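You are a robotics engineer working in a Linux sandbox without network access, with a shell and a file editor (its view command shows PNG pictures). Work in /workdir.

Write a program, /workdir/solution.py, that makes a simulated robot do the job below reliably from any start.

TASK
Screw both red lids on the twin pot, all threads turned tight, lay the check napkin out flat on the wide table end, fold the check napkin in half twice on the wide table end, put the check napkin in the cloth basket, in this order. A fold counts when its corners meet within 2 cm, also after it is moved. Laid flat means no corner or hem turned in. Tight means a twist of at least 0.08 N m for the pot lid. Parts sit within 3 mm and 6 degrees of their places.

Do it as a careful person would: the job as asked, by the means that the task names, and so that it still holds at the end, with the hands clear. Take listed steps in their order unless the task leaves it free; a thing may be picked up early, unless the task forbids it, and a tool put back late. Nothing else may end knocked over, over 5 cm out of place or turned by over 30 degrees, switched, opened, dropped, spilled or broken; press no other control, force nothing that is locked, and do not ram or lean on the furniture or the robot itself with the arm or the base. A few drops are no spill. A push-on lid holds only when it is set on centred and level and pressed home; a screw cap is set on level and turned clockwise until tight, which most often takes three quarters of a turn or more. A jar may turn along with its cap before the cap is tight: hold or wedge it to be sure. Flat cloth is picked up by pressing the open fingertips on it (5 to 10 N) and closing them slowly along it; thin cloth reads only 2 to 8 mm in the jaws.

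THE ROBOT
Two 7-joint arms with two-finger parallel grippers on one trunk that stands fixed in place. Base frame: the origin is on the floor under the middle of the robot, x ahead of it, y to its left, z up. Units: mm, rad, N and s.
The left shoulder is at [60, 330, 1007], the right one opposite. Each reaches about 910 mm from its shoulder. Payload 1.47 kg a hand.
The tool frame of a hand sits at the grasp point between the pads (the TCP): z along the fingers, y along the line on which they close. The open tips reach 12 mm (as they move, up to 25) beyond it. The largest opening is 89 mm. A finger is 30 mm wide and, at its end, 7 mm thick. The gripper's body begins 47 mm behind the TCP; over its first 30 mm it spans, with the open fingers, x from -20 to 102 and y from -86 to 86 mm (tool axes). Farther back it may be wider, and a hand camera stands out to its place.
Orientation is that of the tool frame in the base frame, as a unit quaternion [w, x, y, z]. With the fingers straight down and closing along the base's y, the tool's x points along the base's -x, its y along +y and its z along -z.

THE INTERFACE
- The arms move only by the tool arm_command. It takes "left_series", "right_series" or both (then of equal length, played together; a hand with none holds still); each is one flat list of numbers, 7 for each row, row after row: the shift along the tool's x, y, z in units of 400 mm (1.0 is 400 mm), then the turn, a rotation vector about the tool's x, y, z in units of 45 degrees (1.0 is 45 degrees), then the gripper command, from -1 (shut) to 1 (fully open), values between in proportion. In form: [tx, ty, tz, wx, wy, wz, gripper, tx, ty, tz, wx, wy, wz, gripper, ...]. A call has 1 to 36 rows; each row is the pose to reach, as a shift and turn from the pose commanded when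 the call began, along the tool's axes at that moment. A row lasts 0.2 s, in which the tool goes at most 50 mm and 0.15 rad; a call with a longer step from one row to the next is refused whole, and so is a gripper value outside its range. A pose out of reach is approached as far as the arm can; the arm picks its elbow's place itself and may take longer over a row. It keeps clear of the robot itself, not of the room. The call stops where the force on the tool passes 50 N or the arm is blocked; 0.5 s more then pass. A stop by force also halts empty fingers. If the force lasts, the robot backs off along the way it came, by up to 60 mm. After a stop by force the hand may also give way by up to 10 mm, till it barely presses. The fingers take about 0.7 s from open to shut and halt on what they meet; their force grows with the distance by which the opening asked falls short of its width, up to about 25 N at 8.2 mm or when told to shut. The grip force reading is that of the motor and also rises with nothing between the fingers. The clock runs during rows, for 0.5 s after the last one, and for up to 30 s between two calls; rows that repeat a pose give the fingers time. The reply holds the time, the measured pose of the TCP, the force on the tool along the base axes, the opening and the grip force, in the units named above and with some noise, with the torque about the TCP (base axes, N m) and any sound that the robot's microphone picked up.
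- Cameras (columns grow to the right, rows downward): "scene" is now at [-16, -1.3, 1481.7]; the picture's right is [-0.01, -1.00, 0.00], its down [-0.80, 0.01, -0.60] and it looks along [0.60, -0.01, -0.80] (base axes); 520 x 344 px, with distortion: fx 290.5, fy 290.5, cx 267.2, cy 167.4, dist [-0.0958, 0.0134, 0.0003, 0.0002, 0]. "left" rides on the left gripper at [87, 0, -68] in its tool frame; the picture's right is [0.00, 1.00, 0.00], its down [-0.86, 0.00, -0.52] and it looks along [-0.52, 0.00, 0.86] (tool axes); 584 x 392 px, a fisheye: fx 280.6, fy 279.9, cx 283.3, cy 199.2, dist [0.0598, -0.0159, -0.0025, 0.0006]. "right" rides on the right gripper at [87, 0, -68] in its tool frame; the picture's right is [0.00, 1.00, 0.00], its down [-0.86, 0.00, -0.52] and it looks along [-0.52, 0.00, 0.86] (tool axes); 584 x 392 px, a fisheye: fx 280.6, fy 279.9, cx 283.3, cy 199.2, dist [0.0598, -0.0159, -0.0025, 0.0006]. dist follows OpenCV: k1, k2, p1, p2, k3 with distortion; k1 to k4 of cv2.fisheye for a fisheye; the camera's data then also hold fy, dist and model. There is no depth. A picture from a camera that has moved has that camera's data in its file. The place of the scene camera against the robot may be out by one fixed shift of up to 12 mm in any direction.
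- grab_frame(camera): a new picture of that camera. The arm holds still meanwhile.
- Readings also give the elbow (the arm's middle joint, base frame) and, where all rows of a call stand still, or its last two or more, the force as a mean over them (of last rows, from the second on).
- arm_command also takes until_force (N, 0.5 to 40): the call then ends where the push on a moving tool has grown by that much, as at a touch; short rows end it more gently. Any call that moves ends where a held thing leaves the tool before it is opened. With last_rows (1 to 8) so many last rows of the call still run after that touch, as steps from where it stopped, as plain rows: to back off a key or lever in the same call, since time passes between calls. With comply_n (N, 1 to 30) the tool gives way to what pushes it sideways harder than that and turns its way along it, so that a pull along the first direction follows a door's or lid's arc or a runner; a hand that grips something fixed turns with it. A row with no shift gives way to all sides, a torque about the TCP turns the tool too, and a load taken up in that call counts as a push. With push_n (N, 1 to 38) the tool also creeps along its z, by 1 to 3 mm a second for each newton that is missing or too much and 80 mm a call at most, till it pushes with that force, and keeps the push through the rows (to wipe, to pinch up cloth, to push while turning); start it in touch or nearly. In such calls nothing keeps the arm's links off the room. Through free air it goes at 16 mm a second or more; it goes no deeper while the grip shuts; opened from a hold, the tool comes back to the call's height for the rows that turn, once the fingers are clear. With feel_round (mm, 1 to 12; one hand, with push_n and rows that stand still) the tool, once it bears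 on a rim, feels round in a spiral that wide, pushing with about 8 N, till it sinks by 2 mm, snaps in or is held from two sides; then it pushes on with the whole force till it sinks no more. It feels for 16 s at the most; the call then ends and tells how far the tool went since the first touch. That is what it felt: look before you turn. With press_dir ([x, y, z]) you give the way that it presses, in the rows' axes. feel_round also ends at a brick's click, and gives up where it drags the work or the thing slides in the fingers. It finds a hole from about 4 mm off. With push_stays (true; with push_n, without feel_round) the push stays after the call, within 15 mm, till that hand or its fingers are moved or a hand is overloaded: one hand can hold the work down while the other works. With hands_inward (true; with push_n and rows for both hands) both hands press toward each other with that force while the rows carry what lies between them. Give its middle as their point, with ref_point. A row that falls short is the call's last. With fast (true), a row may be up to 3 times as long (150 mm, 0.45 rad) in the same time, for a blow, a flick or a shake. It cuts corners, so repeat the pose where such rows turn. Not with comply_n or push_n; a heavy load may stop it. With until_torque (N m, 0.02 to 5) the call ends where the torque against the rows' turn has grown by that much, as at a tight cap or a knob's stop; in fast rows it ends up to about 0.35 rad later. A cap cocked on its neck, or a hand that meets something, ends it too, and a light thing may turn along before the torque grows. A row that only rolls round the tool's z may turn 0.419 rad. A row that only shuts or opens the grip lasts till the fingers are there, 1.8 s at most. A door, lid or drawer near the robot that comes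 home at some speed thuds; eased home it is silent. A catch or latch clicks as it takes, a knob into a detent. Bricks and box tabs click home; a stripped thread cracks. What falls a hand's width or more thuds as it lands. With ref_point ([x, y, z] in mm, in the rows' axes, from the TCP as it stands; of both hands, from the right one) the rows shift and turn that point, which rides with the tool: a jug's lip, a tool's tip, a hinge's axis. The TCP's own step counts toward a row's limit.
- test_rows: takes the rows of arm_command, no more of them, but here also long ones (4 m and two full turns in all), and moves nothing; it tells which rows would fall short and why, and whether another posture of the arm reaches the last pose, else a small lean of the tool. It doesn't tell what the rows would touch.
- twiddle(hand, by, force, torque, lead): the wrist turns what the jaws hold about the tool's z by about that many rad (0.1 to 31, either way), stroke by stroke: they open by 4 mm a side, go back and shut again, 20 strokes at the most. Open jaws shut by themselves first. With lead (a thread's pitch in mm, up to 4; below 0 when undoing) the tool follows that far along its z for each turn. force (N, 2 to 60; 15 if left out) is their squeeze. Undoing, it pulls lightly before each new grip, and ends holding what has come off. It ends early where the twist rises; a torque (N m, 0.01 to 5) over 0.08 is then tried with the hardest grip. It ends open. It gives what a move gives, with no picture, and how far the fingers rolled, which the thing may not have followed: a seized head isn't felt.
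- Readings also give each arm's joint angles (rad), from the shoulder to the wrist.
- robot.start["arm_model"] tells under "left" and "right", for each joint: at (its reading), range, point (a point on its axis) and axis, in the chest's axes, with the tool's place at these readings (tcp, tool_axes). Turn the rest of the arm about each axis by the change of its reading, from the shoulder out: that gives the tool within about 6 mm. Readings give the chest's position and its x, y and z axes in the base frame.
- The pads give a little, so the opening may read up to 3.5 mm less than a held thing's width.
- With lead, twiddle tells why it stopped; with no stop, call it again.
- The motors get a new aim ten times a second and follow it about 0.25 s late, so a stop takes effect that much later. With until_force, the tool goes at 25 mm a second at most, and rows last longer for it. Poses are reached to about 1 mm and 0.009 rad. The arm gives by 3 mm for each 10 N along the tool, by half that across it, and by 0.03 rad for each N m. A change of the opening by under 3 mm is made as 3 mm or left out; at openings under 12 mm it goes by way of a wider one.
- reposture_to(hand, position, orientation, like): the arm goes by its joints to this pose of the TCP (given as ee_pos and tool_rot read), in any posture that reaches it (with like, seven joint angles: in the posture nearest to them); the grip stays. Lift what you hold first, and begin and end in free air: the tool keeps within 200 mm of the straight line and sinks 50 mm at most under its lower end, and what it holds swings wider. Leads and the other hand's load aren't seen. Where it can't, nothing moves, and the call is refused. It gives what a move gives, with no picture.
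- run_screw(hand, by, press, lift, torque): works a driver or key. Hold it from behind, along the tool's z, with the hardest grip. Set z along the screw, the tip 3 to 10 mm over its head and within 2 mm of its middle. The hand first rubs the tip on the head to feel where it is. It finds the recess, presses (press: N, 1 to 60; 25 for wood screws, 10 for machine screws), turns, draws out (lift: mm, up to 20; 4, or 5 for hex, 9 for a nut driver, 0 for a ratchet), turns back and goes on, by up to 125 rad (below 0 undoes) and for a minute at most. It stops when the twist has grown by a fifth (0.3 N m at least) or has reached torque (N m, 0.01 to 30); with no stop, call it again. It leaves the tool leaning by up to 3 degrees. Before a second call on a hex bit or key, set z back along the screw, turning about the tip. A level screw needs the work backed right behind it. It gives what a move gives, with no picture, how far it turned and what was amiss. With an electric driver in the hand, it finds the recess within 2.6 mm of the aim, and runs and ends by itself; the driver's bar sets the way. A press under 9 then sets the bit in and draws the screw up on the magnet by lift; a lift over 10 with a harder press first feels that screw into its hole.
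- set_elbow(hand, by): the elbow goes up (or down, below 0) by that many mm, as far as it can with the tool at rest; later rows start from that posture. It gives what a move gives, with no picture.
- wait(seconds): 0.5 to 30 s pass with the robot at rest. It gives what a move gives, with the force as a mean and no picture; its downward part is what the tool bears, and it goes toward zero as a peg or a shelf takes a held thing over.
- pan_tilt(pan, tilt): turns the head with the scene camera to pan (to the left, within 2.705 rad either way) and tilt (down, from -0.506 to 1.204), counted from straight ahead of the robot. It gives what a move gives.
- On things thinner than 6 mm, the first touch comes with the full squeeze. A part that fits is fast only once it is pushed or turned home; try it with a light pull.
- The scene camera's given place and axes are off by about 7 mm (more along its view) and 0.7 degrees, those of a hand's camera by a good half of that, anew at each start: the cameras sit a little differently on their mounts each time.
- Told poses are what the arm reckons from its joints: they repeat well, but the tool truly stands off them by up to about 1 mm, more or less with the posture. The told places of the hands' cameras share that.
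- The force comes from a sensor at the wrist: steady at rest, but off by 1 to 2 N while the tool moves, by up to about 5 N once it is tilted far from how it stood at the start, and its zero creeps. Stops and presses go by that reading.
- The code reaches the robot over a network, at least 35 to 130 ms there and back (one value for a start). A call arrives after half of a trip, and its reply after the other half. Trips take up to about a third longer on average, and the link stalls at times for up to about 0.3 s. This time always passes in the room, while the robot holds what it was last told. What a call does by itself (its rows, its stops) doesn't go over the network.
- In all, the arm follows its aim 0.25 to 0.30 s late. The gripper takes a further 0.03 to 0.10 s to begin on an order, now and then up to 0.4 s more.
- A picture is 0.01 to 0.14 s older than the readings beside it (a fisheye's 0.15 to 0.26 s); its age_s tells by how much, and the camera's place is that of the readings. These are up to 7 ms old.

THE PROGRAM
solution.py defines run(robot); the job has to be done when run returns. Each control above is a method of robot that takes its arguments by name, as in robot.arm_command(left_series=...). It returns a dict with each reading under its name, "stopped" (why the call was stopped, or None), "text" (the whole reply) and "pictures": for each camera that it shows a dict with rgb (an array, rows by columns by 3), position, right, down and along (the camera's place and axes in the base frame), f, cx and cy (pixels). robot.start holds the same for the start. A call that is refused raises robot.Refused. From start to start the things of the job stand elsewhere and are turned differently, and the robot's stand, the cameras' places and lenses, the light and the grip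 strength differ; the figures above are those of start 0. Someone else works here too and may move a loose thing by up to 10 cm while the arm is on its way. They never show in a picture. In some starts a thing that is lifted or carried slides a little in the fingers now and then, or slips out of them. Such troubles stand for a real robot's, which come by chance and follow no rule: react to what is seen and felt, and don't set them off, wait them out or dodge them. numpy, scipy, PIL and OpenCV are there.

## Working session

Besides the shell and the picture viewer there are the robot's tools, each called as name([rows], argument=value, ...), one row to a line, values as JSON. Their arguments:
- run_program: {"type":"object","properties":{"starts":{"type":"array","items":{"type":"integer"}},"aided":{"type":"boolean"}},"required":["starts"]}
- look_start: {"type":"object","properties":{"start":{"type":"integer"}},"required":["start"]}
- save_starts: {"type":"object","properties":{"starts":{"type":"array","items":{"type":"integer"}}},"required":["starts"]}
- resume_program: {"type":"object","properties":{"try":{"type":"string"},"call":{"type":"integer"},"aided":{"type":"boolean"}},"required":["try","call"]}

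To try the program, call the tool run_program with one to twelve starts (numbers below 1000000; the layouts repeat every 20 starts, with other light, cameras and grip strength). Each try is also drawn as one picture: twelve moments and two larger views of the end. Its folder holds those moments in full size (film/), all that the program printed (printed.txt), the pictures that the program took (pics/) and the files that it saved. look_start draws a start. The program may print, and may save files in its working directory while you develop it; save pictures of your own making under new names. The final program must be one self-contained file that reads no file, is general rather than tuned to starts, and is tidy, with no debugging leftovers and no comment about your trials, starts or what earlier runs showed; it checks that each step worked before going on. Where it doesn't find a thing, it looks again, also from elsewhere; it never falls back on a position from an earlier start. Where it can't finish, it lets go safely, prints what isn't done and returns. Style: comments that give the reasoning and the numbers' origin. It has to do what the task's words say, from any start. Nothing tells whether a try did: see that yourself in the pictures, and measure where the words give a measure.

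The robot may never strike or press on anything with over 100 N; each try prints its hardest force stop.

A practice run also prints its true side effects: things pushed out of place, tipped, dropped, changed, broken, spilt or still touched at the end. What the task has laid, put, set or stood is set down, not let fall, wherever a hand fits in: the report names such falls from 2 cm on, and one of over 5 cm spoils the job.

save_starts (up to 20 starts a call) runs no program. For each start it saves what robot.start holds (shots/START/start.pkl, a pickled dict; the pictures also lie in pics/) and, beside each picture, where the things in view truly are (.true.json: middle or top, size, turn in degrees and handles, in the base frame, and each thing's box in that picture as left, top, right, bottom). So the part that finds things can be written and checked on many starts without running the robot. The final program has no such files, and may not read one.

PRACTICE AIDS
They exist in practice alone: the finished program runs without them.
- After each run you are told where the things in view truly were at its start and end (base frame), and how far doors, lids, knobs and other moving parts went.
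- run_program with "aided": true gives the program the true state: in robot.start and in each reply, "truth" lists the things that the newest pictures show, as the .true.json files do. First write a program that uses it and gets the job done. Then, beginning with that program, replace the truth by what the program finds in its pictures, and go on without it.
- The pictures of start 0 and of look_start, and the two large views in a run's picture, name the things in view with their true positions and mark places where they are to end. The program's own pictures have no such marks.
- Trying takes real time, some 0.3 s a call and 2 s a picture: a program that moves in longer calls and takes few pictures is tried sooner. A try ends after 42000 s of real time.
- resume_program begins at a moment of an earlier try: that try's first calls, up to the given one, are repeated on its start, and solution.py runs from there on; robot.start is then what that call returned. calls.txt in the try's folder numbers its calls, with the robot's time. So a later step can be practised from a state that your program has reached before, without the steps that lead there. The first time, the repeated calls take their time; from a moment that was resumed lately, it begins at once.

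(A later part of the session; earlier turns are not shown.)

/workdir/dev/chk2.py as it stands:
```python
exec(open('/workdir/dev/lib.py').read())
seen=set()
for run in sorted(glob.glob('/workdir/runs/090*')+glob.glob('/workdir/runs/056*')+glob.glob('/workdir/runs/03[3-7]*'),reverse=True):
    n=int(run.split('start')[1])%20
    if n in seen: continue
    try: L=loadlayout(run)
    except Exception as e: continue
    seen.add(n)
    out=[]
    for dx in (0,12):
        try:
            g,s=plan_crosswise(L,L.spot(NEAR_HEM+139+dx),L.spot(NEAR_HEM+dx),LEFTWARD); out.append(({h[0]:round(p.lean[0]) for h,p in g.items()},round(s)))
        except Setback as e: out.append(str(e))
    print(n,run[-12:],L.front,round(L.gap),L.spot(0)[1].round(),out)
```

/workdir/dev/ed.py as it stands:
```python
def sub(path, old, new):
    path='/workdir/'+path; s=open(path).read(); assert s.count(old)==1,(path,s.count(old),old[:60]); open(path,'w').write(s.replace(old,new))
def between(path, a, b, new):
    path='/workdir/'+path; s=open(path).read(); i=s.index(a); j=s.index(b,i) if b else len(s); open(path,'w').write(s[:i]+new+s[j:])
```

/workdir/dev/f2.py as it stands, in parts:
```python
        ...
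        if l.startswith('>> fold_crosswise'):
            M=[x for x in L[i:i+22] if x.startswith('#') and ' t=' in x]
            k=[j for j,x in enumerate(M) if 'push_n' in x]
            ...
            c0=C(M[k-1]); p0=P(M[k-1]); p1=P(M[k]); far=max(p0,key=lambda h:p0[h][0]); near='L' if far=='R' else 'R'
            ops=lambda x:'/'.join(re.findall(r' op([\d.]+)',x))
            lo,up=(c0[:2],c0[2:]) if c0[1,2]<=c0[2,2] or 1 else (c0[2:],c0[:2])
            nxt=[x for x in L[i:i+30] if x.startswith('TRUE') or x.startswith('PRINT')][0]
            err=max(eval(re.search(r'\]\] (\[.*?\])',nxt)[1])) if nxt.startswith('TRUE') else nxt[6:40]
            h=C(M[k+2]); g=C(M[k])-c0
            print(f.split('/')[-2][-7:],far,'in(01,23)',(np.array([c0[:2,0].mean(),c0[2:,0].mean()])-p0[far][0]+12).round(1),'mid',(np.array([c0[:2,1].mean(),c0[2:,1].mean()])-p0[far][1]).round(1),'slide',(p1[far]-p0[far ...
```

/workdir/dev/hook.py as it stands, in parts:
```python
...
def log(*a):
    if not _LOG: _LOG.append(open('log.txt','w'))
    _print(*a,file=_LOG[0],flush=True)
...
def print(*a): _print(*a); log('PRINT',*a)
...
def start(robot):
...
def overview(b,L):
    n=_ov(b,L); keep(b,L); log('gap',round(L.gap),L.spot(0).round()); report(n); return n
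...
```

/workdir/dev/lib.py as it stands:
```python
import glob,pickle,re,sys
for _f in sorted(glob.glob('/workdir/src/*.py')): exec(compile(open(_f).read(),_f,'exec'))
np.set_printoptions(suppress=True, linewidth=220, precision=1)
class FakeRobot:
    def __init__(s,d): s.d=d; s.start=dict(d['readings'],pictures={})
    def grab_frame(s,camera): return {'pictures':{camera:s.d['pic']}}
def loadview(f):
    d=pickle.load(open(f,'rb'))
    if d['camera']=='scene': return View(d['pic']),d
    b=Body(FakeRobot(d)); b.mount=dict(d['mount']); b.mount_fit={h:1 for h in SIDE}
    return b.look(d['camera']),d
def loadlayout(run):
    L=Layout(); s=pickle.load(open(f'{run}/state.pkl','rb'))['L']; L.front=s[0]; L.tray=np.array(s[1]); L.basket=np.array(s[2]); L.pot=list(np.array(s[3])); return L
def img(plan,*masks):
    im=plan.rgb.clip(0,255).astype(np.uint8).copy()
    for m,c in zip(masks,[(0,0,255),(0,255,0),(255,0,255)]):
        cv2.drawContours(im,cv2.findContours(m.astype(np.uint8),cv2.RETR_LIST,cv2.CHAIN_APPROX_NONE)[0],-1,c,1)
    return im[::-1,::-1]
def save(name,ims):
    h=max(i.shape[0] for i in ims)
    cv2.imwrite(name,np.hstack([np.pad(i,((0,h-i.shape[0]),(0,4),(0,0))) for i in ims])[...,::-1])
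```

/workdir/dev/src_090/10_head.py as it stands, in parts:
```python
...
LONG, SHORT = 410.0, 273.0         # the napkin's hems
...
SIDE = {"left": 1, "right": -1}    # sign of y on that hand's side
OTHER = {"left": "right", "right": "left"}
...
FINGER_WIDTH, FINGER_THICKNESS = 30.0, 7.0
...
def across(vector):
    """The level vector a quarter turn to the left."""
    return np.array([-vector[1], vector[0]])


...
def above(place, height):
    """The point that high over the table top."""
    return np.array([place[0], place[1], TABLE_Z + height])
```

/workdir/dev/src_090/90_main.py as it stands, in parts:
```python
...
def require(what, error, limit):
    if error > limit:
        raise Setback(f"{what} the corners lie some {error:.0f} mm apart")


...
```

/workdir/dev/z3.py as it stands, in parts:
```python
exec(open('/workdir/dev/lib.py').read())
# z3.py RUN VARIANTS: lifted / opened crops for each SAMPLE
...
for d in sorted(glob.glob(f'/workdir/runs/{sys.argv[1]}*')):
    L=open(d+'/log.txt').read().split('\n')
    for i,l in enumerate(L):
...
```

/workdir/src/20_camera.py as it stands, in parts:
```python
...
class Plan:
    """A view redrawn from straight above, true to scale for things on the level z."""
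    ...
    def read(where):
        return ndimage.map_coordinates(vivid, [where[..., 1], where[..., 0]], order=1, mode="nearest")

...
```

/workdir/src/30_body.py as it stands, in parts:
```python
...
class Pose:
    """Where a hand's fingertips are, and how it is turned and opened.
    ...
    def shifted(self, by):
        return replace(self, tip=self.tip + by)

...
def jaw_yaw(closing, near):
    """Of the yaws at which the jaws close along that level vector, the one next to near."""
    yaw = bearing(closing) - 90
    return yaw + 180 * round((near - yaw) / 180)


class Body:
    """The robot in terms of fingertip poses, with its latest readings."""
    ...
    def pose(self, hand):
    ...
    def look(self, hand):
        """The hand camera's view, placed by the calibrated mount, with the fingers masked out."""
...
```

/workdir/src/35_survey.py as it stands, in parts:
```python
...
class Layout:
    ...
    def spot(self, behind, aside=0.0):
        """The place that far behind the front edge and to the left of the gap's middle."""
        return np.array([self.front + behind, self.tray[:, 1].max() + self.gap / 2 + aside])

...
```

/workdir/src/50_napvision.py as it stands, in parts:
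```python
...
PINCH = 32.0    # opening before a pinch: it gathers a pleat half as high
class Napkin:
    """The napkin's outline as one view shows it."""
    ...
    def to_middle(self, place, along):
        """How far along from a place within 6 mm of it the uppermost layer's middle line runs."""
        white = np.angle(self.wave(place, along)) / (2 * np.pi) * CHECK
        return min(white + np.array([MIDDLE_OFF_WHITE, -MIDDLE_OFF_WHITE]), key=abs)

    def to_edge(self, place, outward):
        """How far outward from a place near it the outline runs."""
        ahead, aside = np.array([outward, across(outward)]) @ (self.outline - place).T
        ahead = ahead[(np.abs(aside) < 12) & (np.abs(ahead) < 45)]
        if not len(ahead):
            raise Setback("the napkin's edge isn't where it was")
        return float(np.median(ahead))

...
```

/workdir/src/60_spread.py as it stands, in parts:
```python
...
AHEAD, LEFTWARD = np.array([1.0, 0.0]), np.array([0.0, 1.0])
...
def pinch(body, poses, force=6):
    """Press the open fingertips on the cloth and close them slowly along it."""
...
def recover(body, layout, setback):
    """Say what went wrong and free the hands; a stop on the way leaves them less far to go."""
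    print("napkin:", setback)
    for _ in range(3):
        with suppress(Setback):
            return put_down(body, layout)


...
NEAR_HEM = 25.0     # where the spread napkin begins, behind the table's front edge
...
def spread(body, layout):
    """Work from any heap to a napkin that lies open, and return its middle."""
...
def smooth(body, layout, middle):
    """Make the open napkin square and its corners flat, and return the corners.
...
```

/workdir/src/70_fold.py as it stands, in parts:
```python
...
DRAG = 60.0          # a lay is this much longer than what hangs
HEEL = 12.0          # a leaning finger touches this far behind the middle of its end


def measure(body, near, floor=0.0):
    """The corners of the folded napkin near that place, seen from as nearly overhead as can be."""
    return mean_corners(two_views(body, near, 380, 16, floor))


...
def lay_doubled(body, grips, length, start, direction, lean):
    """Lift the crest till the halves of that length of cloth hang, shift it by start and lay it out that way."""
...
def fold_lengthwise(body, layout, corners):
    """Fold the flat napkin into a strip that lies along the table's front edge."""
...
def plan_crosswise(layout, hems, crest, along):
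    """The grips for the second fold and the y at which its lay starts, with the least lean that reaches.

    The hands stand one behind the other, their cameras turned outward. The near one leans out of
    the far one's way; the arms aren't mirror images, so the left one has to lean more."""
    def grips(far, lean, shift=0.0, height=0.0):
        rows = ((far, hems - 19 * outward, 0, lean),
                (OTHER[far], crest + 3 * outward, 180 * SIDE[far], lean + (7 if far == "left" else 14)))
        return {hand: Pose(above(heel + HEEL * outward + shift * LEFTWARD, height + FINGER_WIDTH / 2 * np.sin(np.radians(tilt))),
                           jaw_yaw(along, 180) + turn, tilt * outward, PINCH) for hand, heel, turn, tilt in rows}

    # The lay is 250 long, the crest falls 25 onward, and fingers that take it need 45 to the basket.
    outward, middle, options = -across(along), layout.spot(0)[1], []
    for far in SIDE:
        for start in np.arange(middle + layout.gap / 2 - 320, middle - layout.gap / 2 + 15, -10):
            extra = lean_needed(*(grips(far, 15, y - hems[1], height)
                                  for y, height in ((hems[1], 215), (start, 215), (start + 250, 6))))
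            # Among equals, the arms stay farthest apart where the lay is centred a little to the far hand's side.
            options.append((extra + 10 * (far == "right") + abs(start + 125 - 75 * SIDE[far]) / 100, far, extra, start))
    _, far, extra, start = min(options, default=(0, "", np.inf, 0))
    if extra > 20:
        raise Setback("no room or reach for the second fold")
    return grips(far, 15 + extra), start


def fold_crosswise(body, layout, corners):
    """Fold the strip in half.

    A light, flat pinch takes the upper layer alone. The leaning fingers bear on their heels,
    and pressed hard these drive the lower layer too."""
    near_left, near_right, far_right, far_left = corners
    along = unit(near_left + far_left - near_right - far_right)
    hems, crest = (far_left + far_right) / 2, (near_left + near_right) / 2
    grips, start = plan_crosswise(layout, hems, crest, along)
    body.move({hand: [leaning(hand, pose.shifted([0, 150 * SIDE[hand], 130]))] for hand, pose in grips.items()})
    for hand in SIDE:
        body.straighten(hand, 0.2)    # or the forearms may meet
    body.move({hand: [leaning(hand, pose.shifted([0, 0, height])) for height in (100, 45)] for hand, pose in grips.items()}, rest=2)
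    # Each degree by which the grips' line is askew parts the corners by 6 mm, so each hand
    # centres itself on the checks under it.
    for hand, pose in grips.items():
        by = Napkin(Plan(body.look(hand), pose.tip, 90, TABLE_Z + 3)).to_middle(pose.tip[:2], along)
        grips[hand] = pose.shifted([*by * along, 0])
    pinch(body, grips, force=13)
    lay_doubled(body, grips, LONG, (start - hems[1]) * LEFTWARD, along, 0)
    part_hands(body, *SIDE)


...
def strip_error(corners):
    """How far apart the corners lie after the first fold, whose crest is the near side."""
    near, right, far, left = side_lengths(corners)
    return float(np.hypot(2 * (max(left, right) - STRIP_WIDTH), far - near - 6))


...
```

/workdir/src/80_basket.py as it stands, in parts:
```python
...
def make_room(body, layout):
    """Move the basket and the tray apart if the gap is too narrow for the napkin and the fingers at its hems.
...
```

View /tmp/a.png

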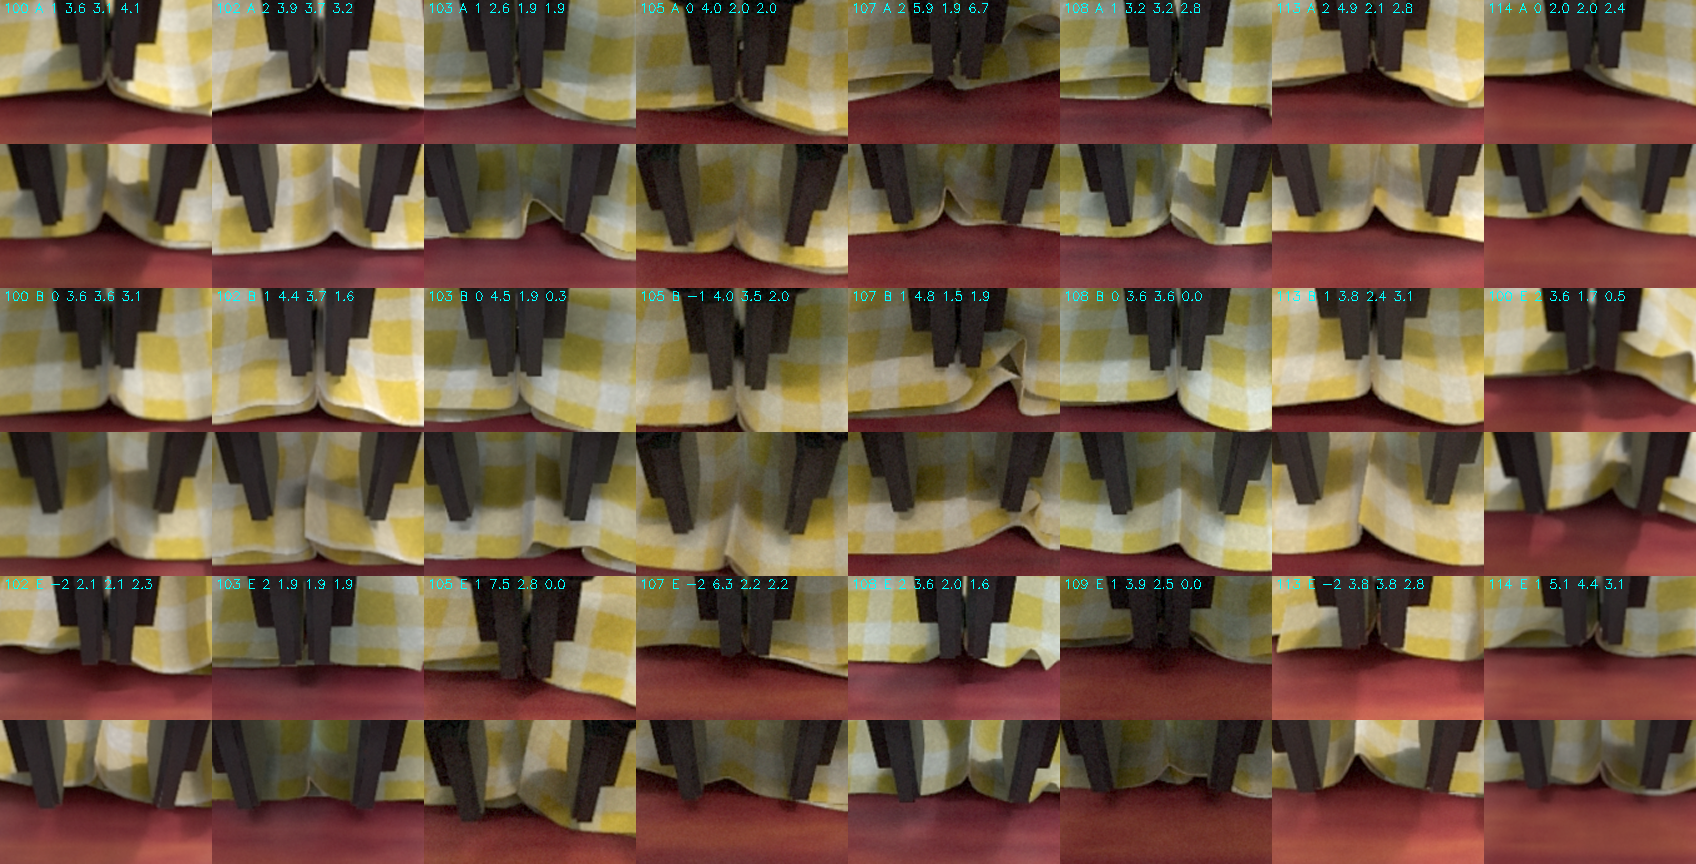

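```bash
cd /workdir; cat > /tmp/n.py <<'P'
exec(open('/workdir/dev/lib.py').read())
rows=[]
for d in sorted(glob.glob('/workdir/runs/093*')):
    L=open(d+'/log.txt').read().split('\n')
    for i,l in enumerate(L):
        if "'push_n': 13" in l or "'push_n': 22" in l:
            n=[re.match(r'#(\d+) pic (left|right)',x) for x in L[i-4:i]]; n=[m for m in n if m][-2:]
            es=[]
            for m,s in zip(n,(1,-1)):
                v,dd=loadview(f'{d}/v{int(m[1]):03d}_{m[2]}.pkl'); b=Body(FakeRobot(dd)); p=b.pose(m[2]).tip
                nap=Napkin(Plan(v,p,90)); es.append(p[0]+s*nap.to_edge(p[:2],s*AHEAD))
            ops=re.findall(r' op([\d.]+)',l); ops2=re.findall(r' op([\d.]+)',L[i+1])
            P0=re.findall(r'[LR]\[([-\d.]+),',L[i-1])[:2]; P1=re.findall(r'[LR]\[([-\d.]+),',l)[:2]
            im=v.rgb[130:310,160:410,::-1][::-1,::-1].copy(); cv2.putText(im,f'{d[-3:]} w{es[0]-es[1]:.0f} {ops[1]} {ops2[1] if ops2 else ""}',(3,12),0,0.45,(255,255,0))
            rows.append((float(ops2[1]) if ops2 else 0,im))
            print(d[-3:],'width',round(es[0]-es[1]),'near tip in',round(float(P0[1])-es[1],1),'slide',round(float(P1[1])-float(P0[1]),1),'near',ops[1],ops2[1:])
rows.sort(key=lambda r:r[0]); ims=[r[1] for r in rows[:10]+rows[-8:]]; c=6
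cv2.imwrite('/tmp/a.png',np.vstack([np.hstack(ims[i:i+c]) for i in range(0,len(ims),c)]))
P
python3 /tmp/n.py | sort -k11,11 | column -c 200
```

```text
bash: column: command not found
```

View /tmp/a.png

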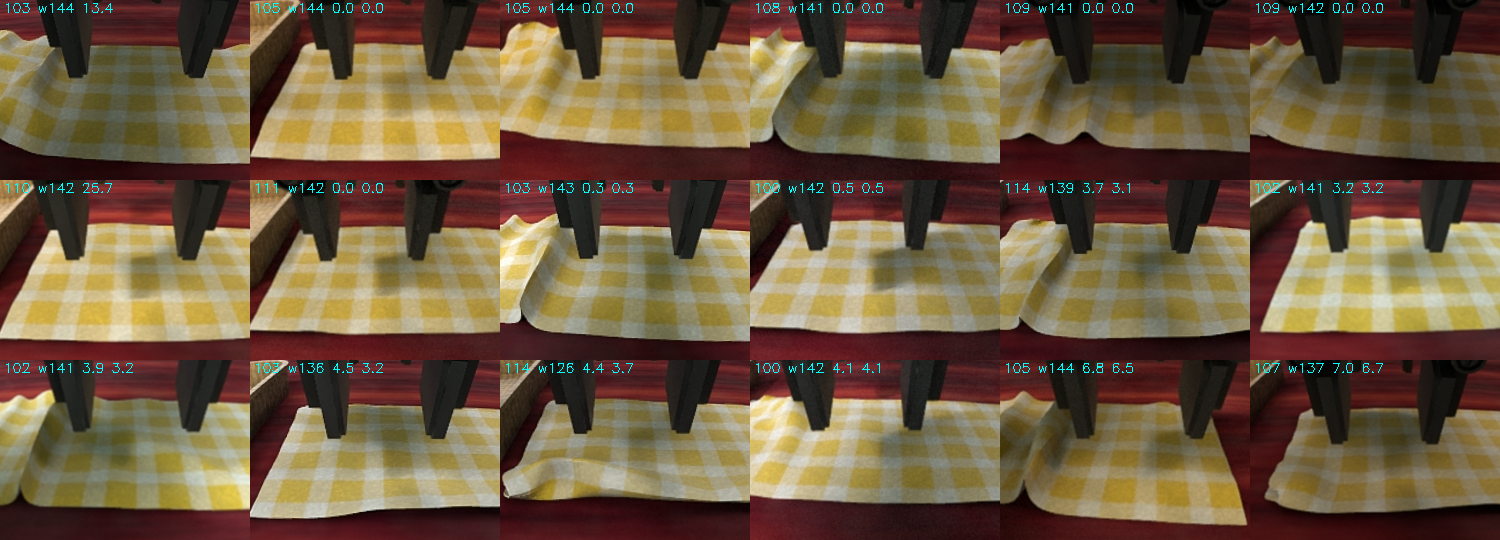

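```bash
cd /workdir
python3 - <<'P'
exec(open('/workdir/dev/ed.py').read())
sub('src/70_fold.py','''HEEL = 12.0          # a leaning finger touches this far behind the middle of its end
''','''FAR_IN, NEAR_IN, FAR_LEAN, NEAR_MORE, FORCE = 24, 20, 11, 11, 16
''')
sub('src/70_fold.py','''        rows = ((far, hems - 19 * outward, 0, lean),
                (OTHER[far], crest + 3 * outward, 180 * SIDE[far], lean + (7 if far == "left" else 14)))
        return {hand: Pose(above(heel + HEEL * outward + shift * LEFTWARD, height + FINGER_WIDTH / 2 * np.sin(np.radians(tilt))),
                           jaw_yaw(along, 180) + turn, tilt * outward, PINCH) for hand, heel, turn, tilt in rows}''','''        rows = ((far, hems - FAR_IN * outward, 0, lean),
                (OTHER[far], crest + NEAR_IN * outward, 180 * SIDE[far], lean + NEAR_MORE + 7 * (far == "right")))
        return {hand: Pose(above(place + shift * LEFTWARD, height + FINGER_WIDTH / 2 * np.sin(np.radians(tilt))),
                           jaw_yaw(along, 180) + turn, tilt * outward, PINCH) for hand, place, turn, tilt in rows}''')
sub('src/70_fold.py','grips(far, 15, y','grips(far, FAR_LEAN, y')
sub('src/70_fold.py','grips(far, 15 + extra)','grips(far, FAR_LEAN + extra)')
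between('src/70_fold.py','    for hand, pose in grips.items():\n        by = Napkin','    lay_doubled(body, grips, LONG','''    for (hand, pose), outward, depth in zip(grips.items(), (-across(along), across(along)), (FAR_IN, NEAR_IN)):
        strip, place = Napkin(Plan(body.look(hand), pose.tip, 90)), pose.tip[:2]
        grips[hand] = pose.shifted([*strip.to_middle(place, along) * along + (strip.to_edge(place, outward) - depth) * outward, 0])
    pinch(body, grips, force=FORCE)
''')
P
cat > dev/q17.py <<'P'
VARIANTS={'V1':(24,20,11,11,16),'V2':(12,20,15,8,16)}
def run(robot):
    global FAR_IN, NEAR_IN, FAR_LEAN, NEAR_MORE, FORCE
    b,L=start(robot)
    try:
        overview(b,L); make_room(b,L); names=list(VARIANTS); k=int(robot.start['left_ee_pos'][0]*10)
        for r in range(2):
            try:
                fold_lengthwise(b,L,smooth(b,L,spread(b,L)))
                c=measure(b,L.spot(NEAR_HEM+SHORT/4)); require('fold 1',strip_error(c),15)
                name=names[(k+r)%len(names)]; FAR_IN, NEAR_IN, FAR_LEAN, NEAR_MORE, FORCE=VARIANTS[name]; log('VAR',name)
                fold_crosswise(b,L,c); measure(b,L.spot(NEAR_HEM+SHORT/4,70))
            except Setback as e: recover(b,L,e)
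    except Setback as e: print(e)
P
python3 - <<'P'
s=open('/workdir/dev/f2.py').read()
s=s.replace("print(f.split('/')[-2][-7:],far,","print(f.split('/')[-2][-3:],L[i-1][4:] if L[i-1].startswith('VAR') else '',far,").replace("-p0[far][0]+12)","-p0[far][0])").replace("L[i:i+22]","L[i:i+26]").replace("L[i:i+30]","L[i:i+40]")
s=s.replace("'err',err)","'err',err,[x.split()[-1] for x in L[i:i+40] if x.startswith('MEAS')][:1])")
open('/workdir/dev/f2.py','w').write(s)
P
python3 dev/chk2.py | sort -n | cut -c1-90; dev/build.sh dev/hook.py dev/q17.py
```

```text
0 /090_start80 380.0 464 18.0 [({'l': 11, 'r': 22}, -70), ({'l': 11, 'r': 22}, -70)]
1 /090_start81 530.0 476 -100.0 [({'r': 11, 'l': 29}, -202), ({'r': 11, 'l': 29}, -202)]
2 /090_start82 330.0 472 62.0 [({'l': 11, 'r': 22}, -52), ({'l': 11, 'r': 22}, -52)]
3 /090_start83 478.0 474 30.0 [({'l': 11, 'r': 22}, -53), ({'l': 11, 'r': 22}, -53)]
4 /056_start64 382.0 440 99.0 [({'l': 11, 'r': 22}, -51), ({'l': 11, 'r': 22}, -51)]
5 /037_start45 378.0 458 72.0 [({'l': 11, 'r': 22}, -49), ({'l': 11, 'r': 22}, -49)]
6 /090_start86 430.0 480 -71.0 [({'l': 11, 'r': 22}, -151), ({'l': 13, 'r': 24}, -151)]
7 /090_start87 482.0 516 25.0 [({'l': 11, 'r': 22}, -47), ({'l': 11, 'r': 22}, -47)]
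9 /090_start89 480.0 510 94.0 [({'l': 11, 'r': 22}, -51), ({'l': 11, 'r': 22}, -51)]
11 /090_start91 428.0 472 28.0 [({'l': 11, 'r': 22}, -56), ({'l': 11, 'r': 22}, -56)]
12 /090_start92 380.0 472 28.0 [({'l': 11, 'r': 22}, -56), ({'l': 11, 'r': 22}, -56)]
13 /090_start93 328.0 476 -2.0 [({'l': 11, 'r': 22}, -84), ({'l': 11, 'r': 22}, -84)]
16 /090_start96 330.0 480 129.0 [({'l': 11, 'r': 22}, -51), ({'l': 11, 'r': 22}, -51)]
19 /090_start99 380.0 518 -19.0 [({'l': 11, 'r': 22}, -80), ({'l': 11, 'r': 22}, -80)]
```

run_program(starts=[120,121,122,123,126,127,129,132,135,136,137,139], aided=true)

```text
start 120: the program ran to its end; ended at 744 s after 290 calls; force stops 0; side effects: none; picture: runs/094_start120/film.png
truly, at the start (base frame, mm): twin pot middle [602.0, -281.0, 759.0], turned -98.0 degrees; pot lid middle [504.0, -222.0, 731.0], turned -98.0 degrees; pot lid middle [491.0, -311.0, 731.0], turned -98.0 degrees; check napkin middle [581.0, 20.0, 739.0], its own corners [[518.0, 74.0, 724.0], [560.0, -60.0, 731.0], [533.0, -91.0, 738.0], [625.0, 94.0, 721.0]], 30% lying open; wide table end top [565.0, 0.0, 720.0], turned 90.0 degrees; cloth basket top [538.0, 342.0, 724.0], turned -94.0 degrees; dish cloth middle [481.0, -601.0, 723.0], its own corners [[544.0, -657.0, 721.0], [545.0, -650.0, 723.0], [542.0, -650.0, 724.0], [539.0, -655.0, 725.0]], 27% lying open; cloth basket middle [538.0, 342.0, 737.0], turned -94.0 degrees; food container middle [660.0, -590.0, 746.0], turned 94.0 degrees
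truly, at the end (base frame, mm): twin pot middle [613.0, -293.0, 759.0], turned -90.0 degrees; pot lid middle [508.0, -249.0, 731.0], turned -90.0 degrees; pot lid middle [509.0, -339.0, 731.0], turned -90.0 degrees; check napkin middle [462.0, 90.0, 729.0], its own corners [[462.0, -32.0, 723.0], [469.0, 31.0, 730.0], [545.0, 55.0, 721.0], [522.0, 2.0, 727.0]], 29% lying open; wide table end top [565.0, 0.0, 720.0], turned 90.0 degrees; cloth basket top [542.0, 380.0, 724.0], turned -92.0 degrees; dish cloth middle [481.0, -601.0, 723.0], its own corners [[544.0, -657.0, 721.0], [545.0, -650.0, 723.0], [542.0, -650.0, 724.0], [539.0, -655.0, 725.0]], 27% lying open; pot tray middle [558.0, -294.0, 726.0], turned -90.0 degrees; food container middle [660.0, -590.0, 746.0], turned 94.0 degrees; cloth basket middle [542.0, 380.0, 737.0], turned -92.0 degrees

start 121: the program ran to its end; ended at 759 s after 287 calls; force stops 0; side effects: none; picture: runs/094_start121/film.png
truly, at the start (base frame, mm): twin pot middle [733.0, -419.0, 759.0], turned -90.0 degrees; pot lid middle [627.0, -375.0, 731.0], turned -90.0 degrees; pot lid middle [628.0, -465.0, 731.0], turned -90.0 degrees; check napkin middle [731.0, -79.0, 739.0], its own corners [[668.0, -26.0, 724.0], [710.0, -160.0, 731.0], [683.0, -190.0, 738.0], [775.0, -6.0, 721.0]], 30% lying open; wide table end top [715.0, -100.0, 720.0], turned 90.0 degrees; cloth basket top [667.0, 238.0, 724.0], turned -89.0 degrees; cloth basket middle [667.0, 238.0, 737.0], turned -89.0 degrees; dish cloth middle [631.0, -701.0, 723.0], its own corners [[694.0, -757.0, 721.0], [695.0, -750.0, 723.0], [692.0, -750.0, 724.0], [689.0, -755.0, 725.0]], 27% lying open
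truly, at the end (base frame, mm): twin pot middle [733.0, -419.0, 759.0], turned -90.0 degrees; pot lid middle [627.0, -375.0, 731.0], turned -90.0 degrees; pot lid middle [628.0, -465.0, 731.0], turned -90.0 degrees; check napkin middle [628.0, -34.0, 723.0], its own corners [[686.0, -132.0, 724.0], [693.0, -138.0, 721.0], [697.0, -135.0, 726.0], [688.0, -127.0, 724.0]], 26% lying open; wide table end top [715.0, -100.0, 720.0], turned 90.0 degrees; cloth basket top [666.0, 265.0, 724.0], turned -90.0 degrees; cloth basket middle [666.0, 265.0, 737.0], turned -90.0 degrees

start 122: the program ran to its end; ended at 719 s after 272 calls; force stops 0; side effects: none; picture: runs/094_start122/film.png
truly, at the start (base frame, mm): twin pot middle [538.0, -239.0, 759.0], turned -95.0 degrees; pot lid middle [438.0, -184.0, 731.0], turned -95.0 degrees; pot lid middle [429.0, -274.0, 731.0], turned -95.0 degrees; check napkin middle [531.0, 70.0, 739.0], its own corners [[468.0, 124.0, 724.0], [510.0, -10.0, 731.0], [483.0, -41.0, 738.0], [575.0, 144.0, 721.0]], 30% lying open; wide table end top [515.0, 50.0, 720.0], turned 90.0 degrees; cloth basket top [478.0, 394.0, 724.0], turned -101.0 degrees; pot tray middle [483.0, -234.0, 726.0], turned -95.0 degrees; cloth basket middle [478.0, 394.0, 737.0], turned -101.0 degrees
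truly, at the end (base frame, mm): twin pot middle [552.0, -254.0, 759.0], turned -85.0 degrees; pot lid middle [443.0, -217.0, 731.0], turned -86.0 degrees; pot lid middle [450.0, -307.0, 731.0], turned -86.0 degrees; check napkin middle [395.0, 95.0, 723.0], its own corners [[512.0, 20.0, 721.0], [512.0, 19.0, 726.0], [381.0, -18.0, 721.0], [345.0, 11.0, 720.0]], 37% lying open; wide table end top [515.0, 50.0, 720.0], turned 90.0 degrees; cloth basket top [485.0, 434.0, 724.0], turned -99.0 degrees; dish cloth middle [431.0, -551.0, 723.0], its own corners [[494.0, -607.0, 721.0], [495.0, -600.0, 723.0], [492.0, -600.0, 724.0], [489.0, -605.0, 725.0]], 27% lying open; pot tray middle [497.0, -258.0, 726.0], turned -85.0 degrees; food container middle [610.0, -540.0, 746.0], turned 94.0 degrees; cloth basket middle [485.0, 434.0, 737.0], turned -99.0 degrees
napkin: no place to pinch the napkin

start 123: the program ran to its end; ended at 586 s after 226 calls; force stops 0; side effects: none; picture: runs/094_start123/film.png
truly, at the start (base frame, mm): twin pot middle [687.0, -292.0, 759.0], turned -94.0 degrees; pot lid middle [586.0, -240.0, 731.0], turned -94.0 degrees; pot lid middle [579.0, -330.0, 731.0], turned -94.0 degrees; check napkin middle [681.0, 21.0, 739.0], its own corners [[618.0, 74.0, 724.0], [660.0, -60.0, 731.0], [633.0, -90.0, 738.0], [725.0, 94.0, 721.0]], 30% lying open; wide table end top [665.0, 0.0, 720.0], turned 90.0 degrees; cloth basket top [609.0, 397.0, 724.0], turned -94.0 degrees; dish cloth middle [581.0, -601.0, 723.0], its own corners [[644.0, -657.0, 721.0], [645.0, -650.0, 723.0], [642.0, -650.0, 724.0], [639.0, -655.0, 725.0]], 27% lying open; cloth basket middle [609.0, 397.0, 737.0], turned -94.0 degrees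; food container middle [760.0, -590.0, 746.0], turned 94.0 degrees
truly, at the end (base frame, mm): twin pot middle [687.0, -292.0, 759.0], turned -94.0 degrees; pot lid middle [586.0, -240.0, 731.0], turned -94.0 degrees; pot lid middle [579.0, -330.0, 731.0], turned -94.0 degrees; check napkin middle [591.0, 107.0, 723.0], its own corners [[658.0, 7.0, 729.0], [651.0, 7.0, 726.0], [650.0, 6.0, 729.0], [659.0, 14.0, 726.0]], 26% lying open; wide table end top [665.0, 0.0, 720.0], turned 90.0 degrees; cloth basket top [609.0, 397.0, 724.0], turned -94.0 degrees; dish cloth middle [581.0, -601.0, 723.0], its own corners [[644.0, -657.0, 721.0], [645.0, -650.0, 723.0], [642.0, -650.0, 724.0], [639.0, -655.0, 725.0]], 27% lying open; pot tray middle [632.0, -288.0, 726.0], turned -94.0 degrees; cloth basket middle [609.0, 397.0, 737.0], turned -94.0 degrees

start 126: the program ran to its end; ended at 535 s after 205 calls; force stops 0; side effects: none; picture: runs/094_start126/film.png
truly, at the start (base frame, mm): twin pot middle [631.0, -406.0, 759.0], turned -96.0 degrees; pot lid middle [531.0, -349.0, 731.0], turned -96.0 degrees; pot lid middle [521.0, -439.0, 731.0], turned -96.0 degrees; check napkin middle [631.0, -80.0, 739.0], its own corners [[568.0, -26.0, 724.0], [610.0, -160.0, 731.0], [583.0, -190.0, 738.0], [675.0, -6.0, 721.0]], 30% lying open; wide table end top [615.0, -100.0, 720.0], turned 90.0 degrees; cloth basket top [566.0, 297.0, 724.0], turned -86.0 degrees; pot tray middle [576.0, -400.0, 726.0], turned -96.0 degrees; cloth basket middle [566.0, 297.0, 737.0], turned -86.0 degrees
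truly, at the end (base frame, mm): twin pot middle [631.0, -406.0, 759.0], turned -96.0 degrees; pot lid middle [531.0, -349.0, 731.0], turned -96.0 degrees; pot lid middle [521.0, -439.0, 731.0], turned -96.0 degrees; check napkin middle [532.0, 7.0, 724.0], its own corners [[594.0, -97.0, 724.0], [573.0, -103.0, 721.0], [593.0, -98.0, 726.0], [597.0, -78.0, 727.0]], 27% lying open; wide table end top [615.0, -100.0, 720.0], turned 90.0 degrees; cloth basket top [566.0, 297.0, 724.0], turned -86.0 degrees; cloth basket middle [566.0, 297.0, 737.0], turned -86.0 degrees

start 127: the program ran to its end; ended at 683 s after 265 calls; force stops 0; side effects: none; picture: runs/094_start127/film.png
truly, at the start (base frame, mm): twin pot middle [690.0, -310.0, 759.0], turned -90.0 degrees; pot lid middle [585.0, -265.0, 731.0], turned -90.0 degrees; pot lid middle [585.0, -355.0, 731.0], turned -90.0 degrees; check napkin middle [681.0, 21.0, 739.0], its own corners [[618.0, 74.0, 724.0], [660.0, -60.0, 731.0], [633.0, -90.0, 738.0], [725.0, 94.0, 721.0]], 30% lying open; wide table end top [665.0, 0.0, 720.0], turned 90.0 degrees; cloth basket top [643.0, 409.0, 724.0], turned -89.0 degrees; cloth basket middle [643.0, 409.0, 737.0], turned -89.0 degrees; pot tray middle [635.0, -310.0, 726.0], turned -90.0 degrees
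truly, at the end (base frame, mm): twin pot middle [690.0, -310.0, 759.0], turned -90.0 degrees; pot lid middle [585.0, -265.0, 731.0], turned -90.0 degrees; pot lid middle [585.0, -355.0, 731.0], turned -90.0 degrees; check napkin middle [574.0, 116.0, 724.0], its own corners [[614.0, 12.0, 721.0], [639.0, 9.0, 721.0], [650.0, 14.0, 721.0], [621.0, 22.0, 724.0]], 29% lying open; wide table end top [665.0, 0.0, 720.0], turned 90.0 degrees; cloth basket top [643.0, 409.0, 724.0], turned -89.0 degrees; dish cloth middle [581.0, -601.0, 723.0], its own corners [[644.0, -657.0, 721.0], [645.0, -650.0, 723.0], [642.0, -650.0, 724.0], [639.0, -655.0, 725.0]], 27% lying open; pot tray middle [635.0, -310.0, 726.0], turned -90.0 degrees
napkin: the napkin is not in the fingers

start 129: the program ran to its end; ended at 626 s after 223 calls; force stops 0; side effects: none; picture: runs/094_start129/film.png
truly, at the start (base frame, mm): twin pot middle [682.0, -280.0, 759.0], turned -107.0 degrees; pot lid middle [595.0, -206.0, 731.0], turned -107.0 degrees; pot lid middle [569.0, -292.0, 731.0], turned -107.0 degrees; check napkin middle [681.0, 70.0, 739.0], its own corners [[618.0, 124.0, 724.0], [660.0, -10.0, 731.0], [633.0, -41.0, 738.0], [725.0, 144.0, 721.0]], 30% lying open; wide table end top [665.0, 50.0, 720.0], turned 90.0 degrees; cloth basket top [616.0, 480.0, 724.0], turned -97.0 degrees; pot tray middle [630.0, -264.0, 726.0], turned -107.0 degrees
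truly, at the end (base frame, mm): twin pot middle [682.0, -280.0, 759.0], turned -107.0 degrees; pot lid middle [595.0, -206.0, 731.0], turned -107.0 degrees; pot lid middle [569.0, -292.0, 731.0], turned -107.0 degrees; check napkin middle [539.0, 102.0, 724.0], its own corners [[531.0, -5.0, 721.0], [480.0, 19.0, 649.0], [657.0, 19.0, 721.0], [625.0, 29.0, 726.0]], 34% lying open; wide table end top [665.0, 50.0, 720.0], turned 90.0 degrees; cloth basket top [616.0, 480.0, 724.0], turned -97.0 degrees; dish cloth middle [581.0, -551.0, 723.0], its own corners [[644.0, -607.0, 721.0], [645.0, -600.0, 723.0], [642.0, -600.0, 724.0], [639.0, -605.0, 725.0]], 27% lying open; pot tray middle [630.0, -264.0, 726.0], turned -107.0 degrees

start 132: the program ran to its end; ended at 547 s after 224 calls; force stops 0; side effects: none; picture: runs/094_start132/film.png
truly, at the start (base frame, mm): twin pot middle [591.0, -294.0, 759.0], turned -93.0 degrees; pot lid middle [488.0, -244.0, 731.0], turned -93.0 degrees; pot lid middle [484.0, -334.0, 731.0], turned -93.0 degrees; check napkin middle [581.0, 20.0, 739.0], its own corners [[518.0, 74.0, 724.0], [560.0, -60.0, 731.0], [533.0, -91.0, 738.0], [625.0, 94.0, 721.0]], 30% lying open; wide table end top [565.0, 0.0, 720.0], turned 90.0 degrees; cloth basket top [530.0, 357.0, 724.0], turned -83.0 degrees; dish cloth middle [481.0, -601.0, 723.0], its own corners [[544.0, -657.0, 721.0], [545.0, -650.0, 723.0], [542.0, -650.0, 724.0], [539.0, -655.0, 725.0]], 27% lying open; food container middle [660.0, -590.0, 746.0], turned 94.0 degrees; cloth basket middle [530.0, 357.0, 737.0], turned -83.0 degrees
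truly, at the end (base frame, mm): twin pot middle [591.0, -294.0, 759.0], turned -93.0 degrees; pot lid middle [488.0, -244.0, 731.0], turned -93.0 degrees; pot lid middle [484.0, -334.0, 731.0], turned -93.0 degrees; check napkin middle [485.0, 106.0, 722.0], its own corners [[552.0, 7.0, 726.0], [549.0, 6.0, 726.0], [548.0, 7.0, 731.0], [555.0, 12.0, 725.0]], 25% lying open; wide table end top [565.0, 0.0, 720.0], turned 90.0 degrees; cloth basket top [526.0, 393.0, 724.0], turned -85.0 degrees; dish cloth middle [481.0, -601.0, 723.0], its own corners [[544.0, -657.0, 721.0], [545.0, -650.0, 723.0], [542.0, -650.0, 724.0], [539.0, -655.0, 725.0]], 27% lying open; pot tray middle [536.0, -291.0, 726.0], turned -93.0 degrees; food container middle [660.0, -590.0, 746.0], turned 94.0 degrees; cloth basket middle [526.0, 393.0, 737.0], turned -85.0 degrees

start 135: the program ran to its end; ended at 571 s after 219 calls; force stops 0; side effects: none; picture: runs/094_start135/film.png
truly, at the start (base frame, mm): twin pot middle [638.0, -286.0, 759.0], turned -85.0 degrees; pot lid middle [529.0, -250.0, 731.0], turned -85.0 degrees; pot lid middle [537.0, -340.0, 731.0], turned -85.0 degrees; check napkin middle [631.0, 20.0, 739.0], its own corners [[568.0, 74.0, 724.0], [610.0, -60.0, 731.0], [583.0, -91.0, 738.0], [675.0, 94.0, 721.0]], 30% lying open; wide table end top [615.0, 0.0, 720.0], turned 90.0 degrees; cloth basket top [571.0, 359.0, 724.0], turned -87.0 degrees; cloth basket middle [571.0, 359.0, 737.0], turned -87.0 degrees; pot tray middle [583.0, -291.0, 726.0], turned -85.0 degrees
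truly, at the end (base frame, mm): twin pot middle [638.0, -286.0, 759.0], turned -85.0 degrees; pot lid middle [529.0, -250.0, 731.0], turned -85.0 degrees; pot lid middle [537.0, -340.0, 731.0], turned -85.0 degrees; check napkin middle [530.0, 110.0, 723.0], its own corners [[605.0, 22.0, 724.0], [598.0, 14.0, 727.0], [595.0, 7.0, 721.0], [583.0, 19.0, 727.0]], 27% lying open; wide table end top [615.0, 0.0, 720.0], turned 90.0 degrees; cloth basket top [568.0, 395.0, 724.0], turned -89.0 degrees; dish cloth middle [531.0, -601.0, 723.0], its own corners [[594.0, -657.0, 721.0], [595.0, -650.0, 723.0], [592.0, -650.0, 724.0], [589.0, -655.0, 725.0]], 27% lying open; pot tray middle [583.0, -291.0, 726.0], turned -85.0 degrees; cloth basket middle [568.0, 395.0, 737.0], turned -89.0 degrees

start 136: the program ran to its end; ended at 536 s after 197 calls; force stops 0; side effects: none; picture: runs/094_start136/film.png
truly, at the start (base frame, mm): twin pot middle [533.0, -192.0, 759.0], turned -86.0 degrees; pot lid middle [425.0, -155.0, 731.0], turned -86.0 degrees; pot lid middle [432.0, -245.0, 731.0], turned -86.0 degrees; check napkin middle [531.0, 120.0, 739.0], its own corners [[468.0, 174.0, 724.0], [510.0, 40.0, 731.0], [483.0, 9.0, 738.0], [575.0, 194.0, 721.0]], 30% lying open; wide table end top [515.0, 100.0, 720.0], turned 90.0 degrees; cloth basket top [443.0, 497.0, 724.0], turned -91.0 degrees; pot tray middle [478.0, -197.0, 726.0], turned -86.0 degrees; cloth basket middle [443.0, 497.0, 737.0], turned -91.0 degrees
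truly, at the end (base frame, mm): twin pot middle [533.0, -192.0, 759.0], turned -86.0 degrees; pot lid middle [425.0, -155.0, 731.0], turned -86.0 degrees; pot lid middle [432.0, -245.0, 731.0], turned -86.0 degrees; check napkin middle [430.0, 114.0, 723.0], its own corners [[493.0, 13.0, 723.0], [491.0, 11.0, 724.0], [495.0, 13.0, 727.0], [496.0, 18.0, 724.0]], 27% lying open; wide table end top [515.0, 100.0, 720.0], turned 90.0 degrees; cloth basket top [443.0, 497.0, 724.0], turned -91.0 degrees; dish cloth middle [431.0, -501.0, 723.0], its own corners [[494.0, -557.0, 721.0], [495.0, -550.0, 723.0], [492.0, -550.0, 724.0], [489.0, -555.0, 725.0]], 27% lying open; food container middle [610.0, -490.0, 746.0], turned 94.0 degrees; pot tray middle [478.0, -197.0, 726.0], turned -86.0 degrees; cloth basket middle [443.0, 497.0, 737.0], turned -91.0 degrees

start 137: the program ran to its end; ended at 876 s after 336 calls; force stops 0; side effects: none; picture: runs/094_start137/film.png
truly, at the start (base frame, mm): twin pot middle [642.0, -302.0, 759.0], turned -83.0 degrees; pot lid middle [533.0, -270.0, 731.0], turned -83.0 degrees; pot lid middle [544.0, -360.0, 731.0], turned -83.0 degrees; check napkin middle [631.0, 20.0, 739.0], its own corners [[568.0, 74.0, 724.0], [610.0, -60.0, 731.0], [583.0, -90.0, 738.0], [675.0, 94.0, 721.0]], 30% lying open; wide table end top [615.0, 0.0, 720.0], turned 90.0 degrees; cloth basket top [578.0, 404.0, 724.0], turned -100.0 degrees; dish cloth middle [531.0, -601.0, 723.0], its own corners [[594.0, -657.0, 721.0], [595.0, -650.0, 723.0], [592.0, -650.0, 724.0], [589.0, -655.0, 725.0]], 27% lying open; cloth basket middle [578.0, 404.0, 737.0], turned -100.0 degrees; food container middle [710.0, -590.0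, 746.0], turned 94.0 degrees
truly, at the end (base frame, mm): twin pot middle [642.0, -302.0, 759.0], turned -83.0 degrees; pot lid middle [533.0, -270.0, 731.0], turned -83.0 degrees; pot lid middle [544.0, -360.0, 731.0], turned -83.0 degrees; check napkin middle [611.0, 15.0, 721.0], its own corners [[479.0, -189.0, 721.0], [470.0, 222.0, 721.0], [745.0, 223.0, 721.0], [740.0, -182.0, 728.0]], 98% lying open; wide table end top [615.0, 0.0, 720.0], turned 90.0 degrees; cloth basket top [578.0, 404.0, 724.0], turned -100.0 degrees; cloth basket middle [578.0, 404.0, 737.0], turned -100.0 degrees; dish cloth middle [531.0, -601.0, 723.0], its own corners [[594.0, -657.0, 721.0], [595.0, -650.0, 723.0], [592.0, -650.0, 724.0], [589.0, -655.0, 725.0]], 27% lying open; pot tray middle [588.0, -309.0, 726.0], turned -83.0 degrees
napkin: stopped in row 3 (right hand): the held thing left the tool; the commanded pose is now the measured one
napkin: a corner doesn't come to lie flat
napkin: a corner doesn't come to lie flat

start 139: the program ran to its end; ended at 756 s after 295 calls; force stops 0; side effects: none; picture: runs/094_start139/film.png
truly, at the start (base frame, mm): twin pot middle [590.0, -360.0, 759.0], turned -90.0 degrees; pot lid middle [485.0, -315.0, 731.0], turned -90.0 degrees; pot lid middle [485.0, -405.0, 731.0], turned -90.0 degrees; check napkin middle [581.0, -30.0, 739.0], its own corners [[518.0, 24.0, 724.0], [560.0, -110.0, 731.0], [533.0, -141.0, 738.0], [625.0, 44.0, 721.0]], 30% lying open; wide table end top [565.0, -50.0, 720.0], turned 90.0 degrees; cloth basket top [511.0, 367.0, 724.0], turned -84.0 degrees; cloth basket middle [511.0, 367.0, 737.0], turned -84.0 degrees; pot tray middle [535.0, -360.0, 726.0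], turned -90.0 degrees
truly, at the end (base frame, mm): twin pot middle [590.0, -360.0, 759.0], turned -90.0 degrees; pot lid middle [485.0, -315.0, 731.0], turned -90.0 degrees; pot lid middle [485.0, -405.0, 731.0], turned -90.0 degrees; check napkin middle [494.0, 88.0, 723.0], its own corners [[553.0, -15.0, 728.0], [563.0, -3.0, 721.0], [561.0, -11.0, 726.0], [548.0, -16.0, 730.0]], 27% lying open; wide table end top [565.0, -50.0, 720.0], turned 90.0 degrees; cloth basket top [511.0, 367.0, 724.0], turned -84.0 degrees; cloth basket middle [511.0, 367.0, 737.0], turned -84.0 degrees; pastry brush middle [695.0, 490.0, 726.0], turned -94.0 degrees
```

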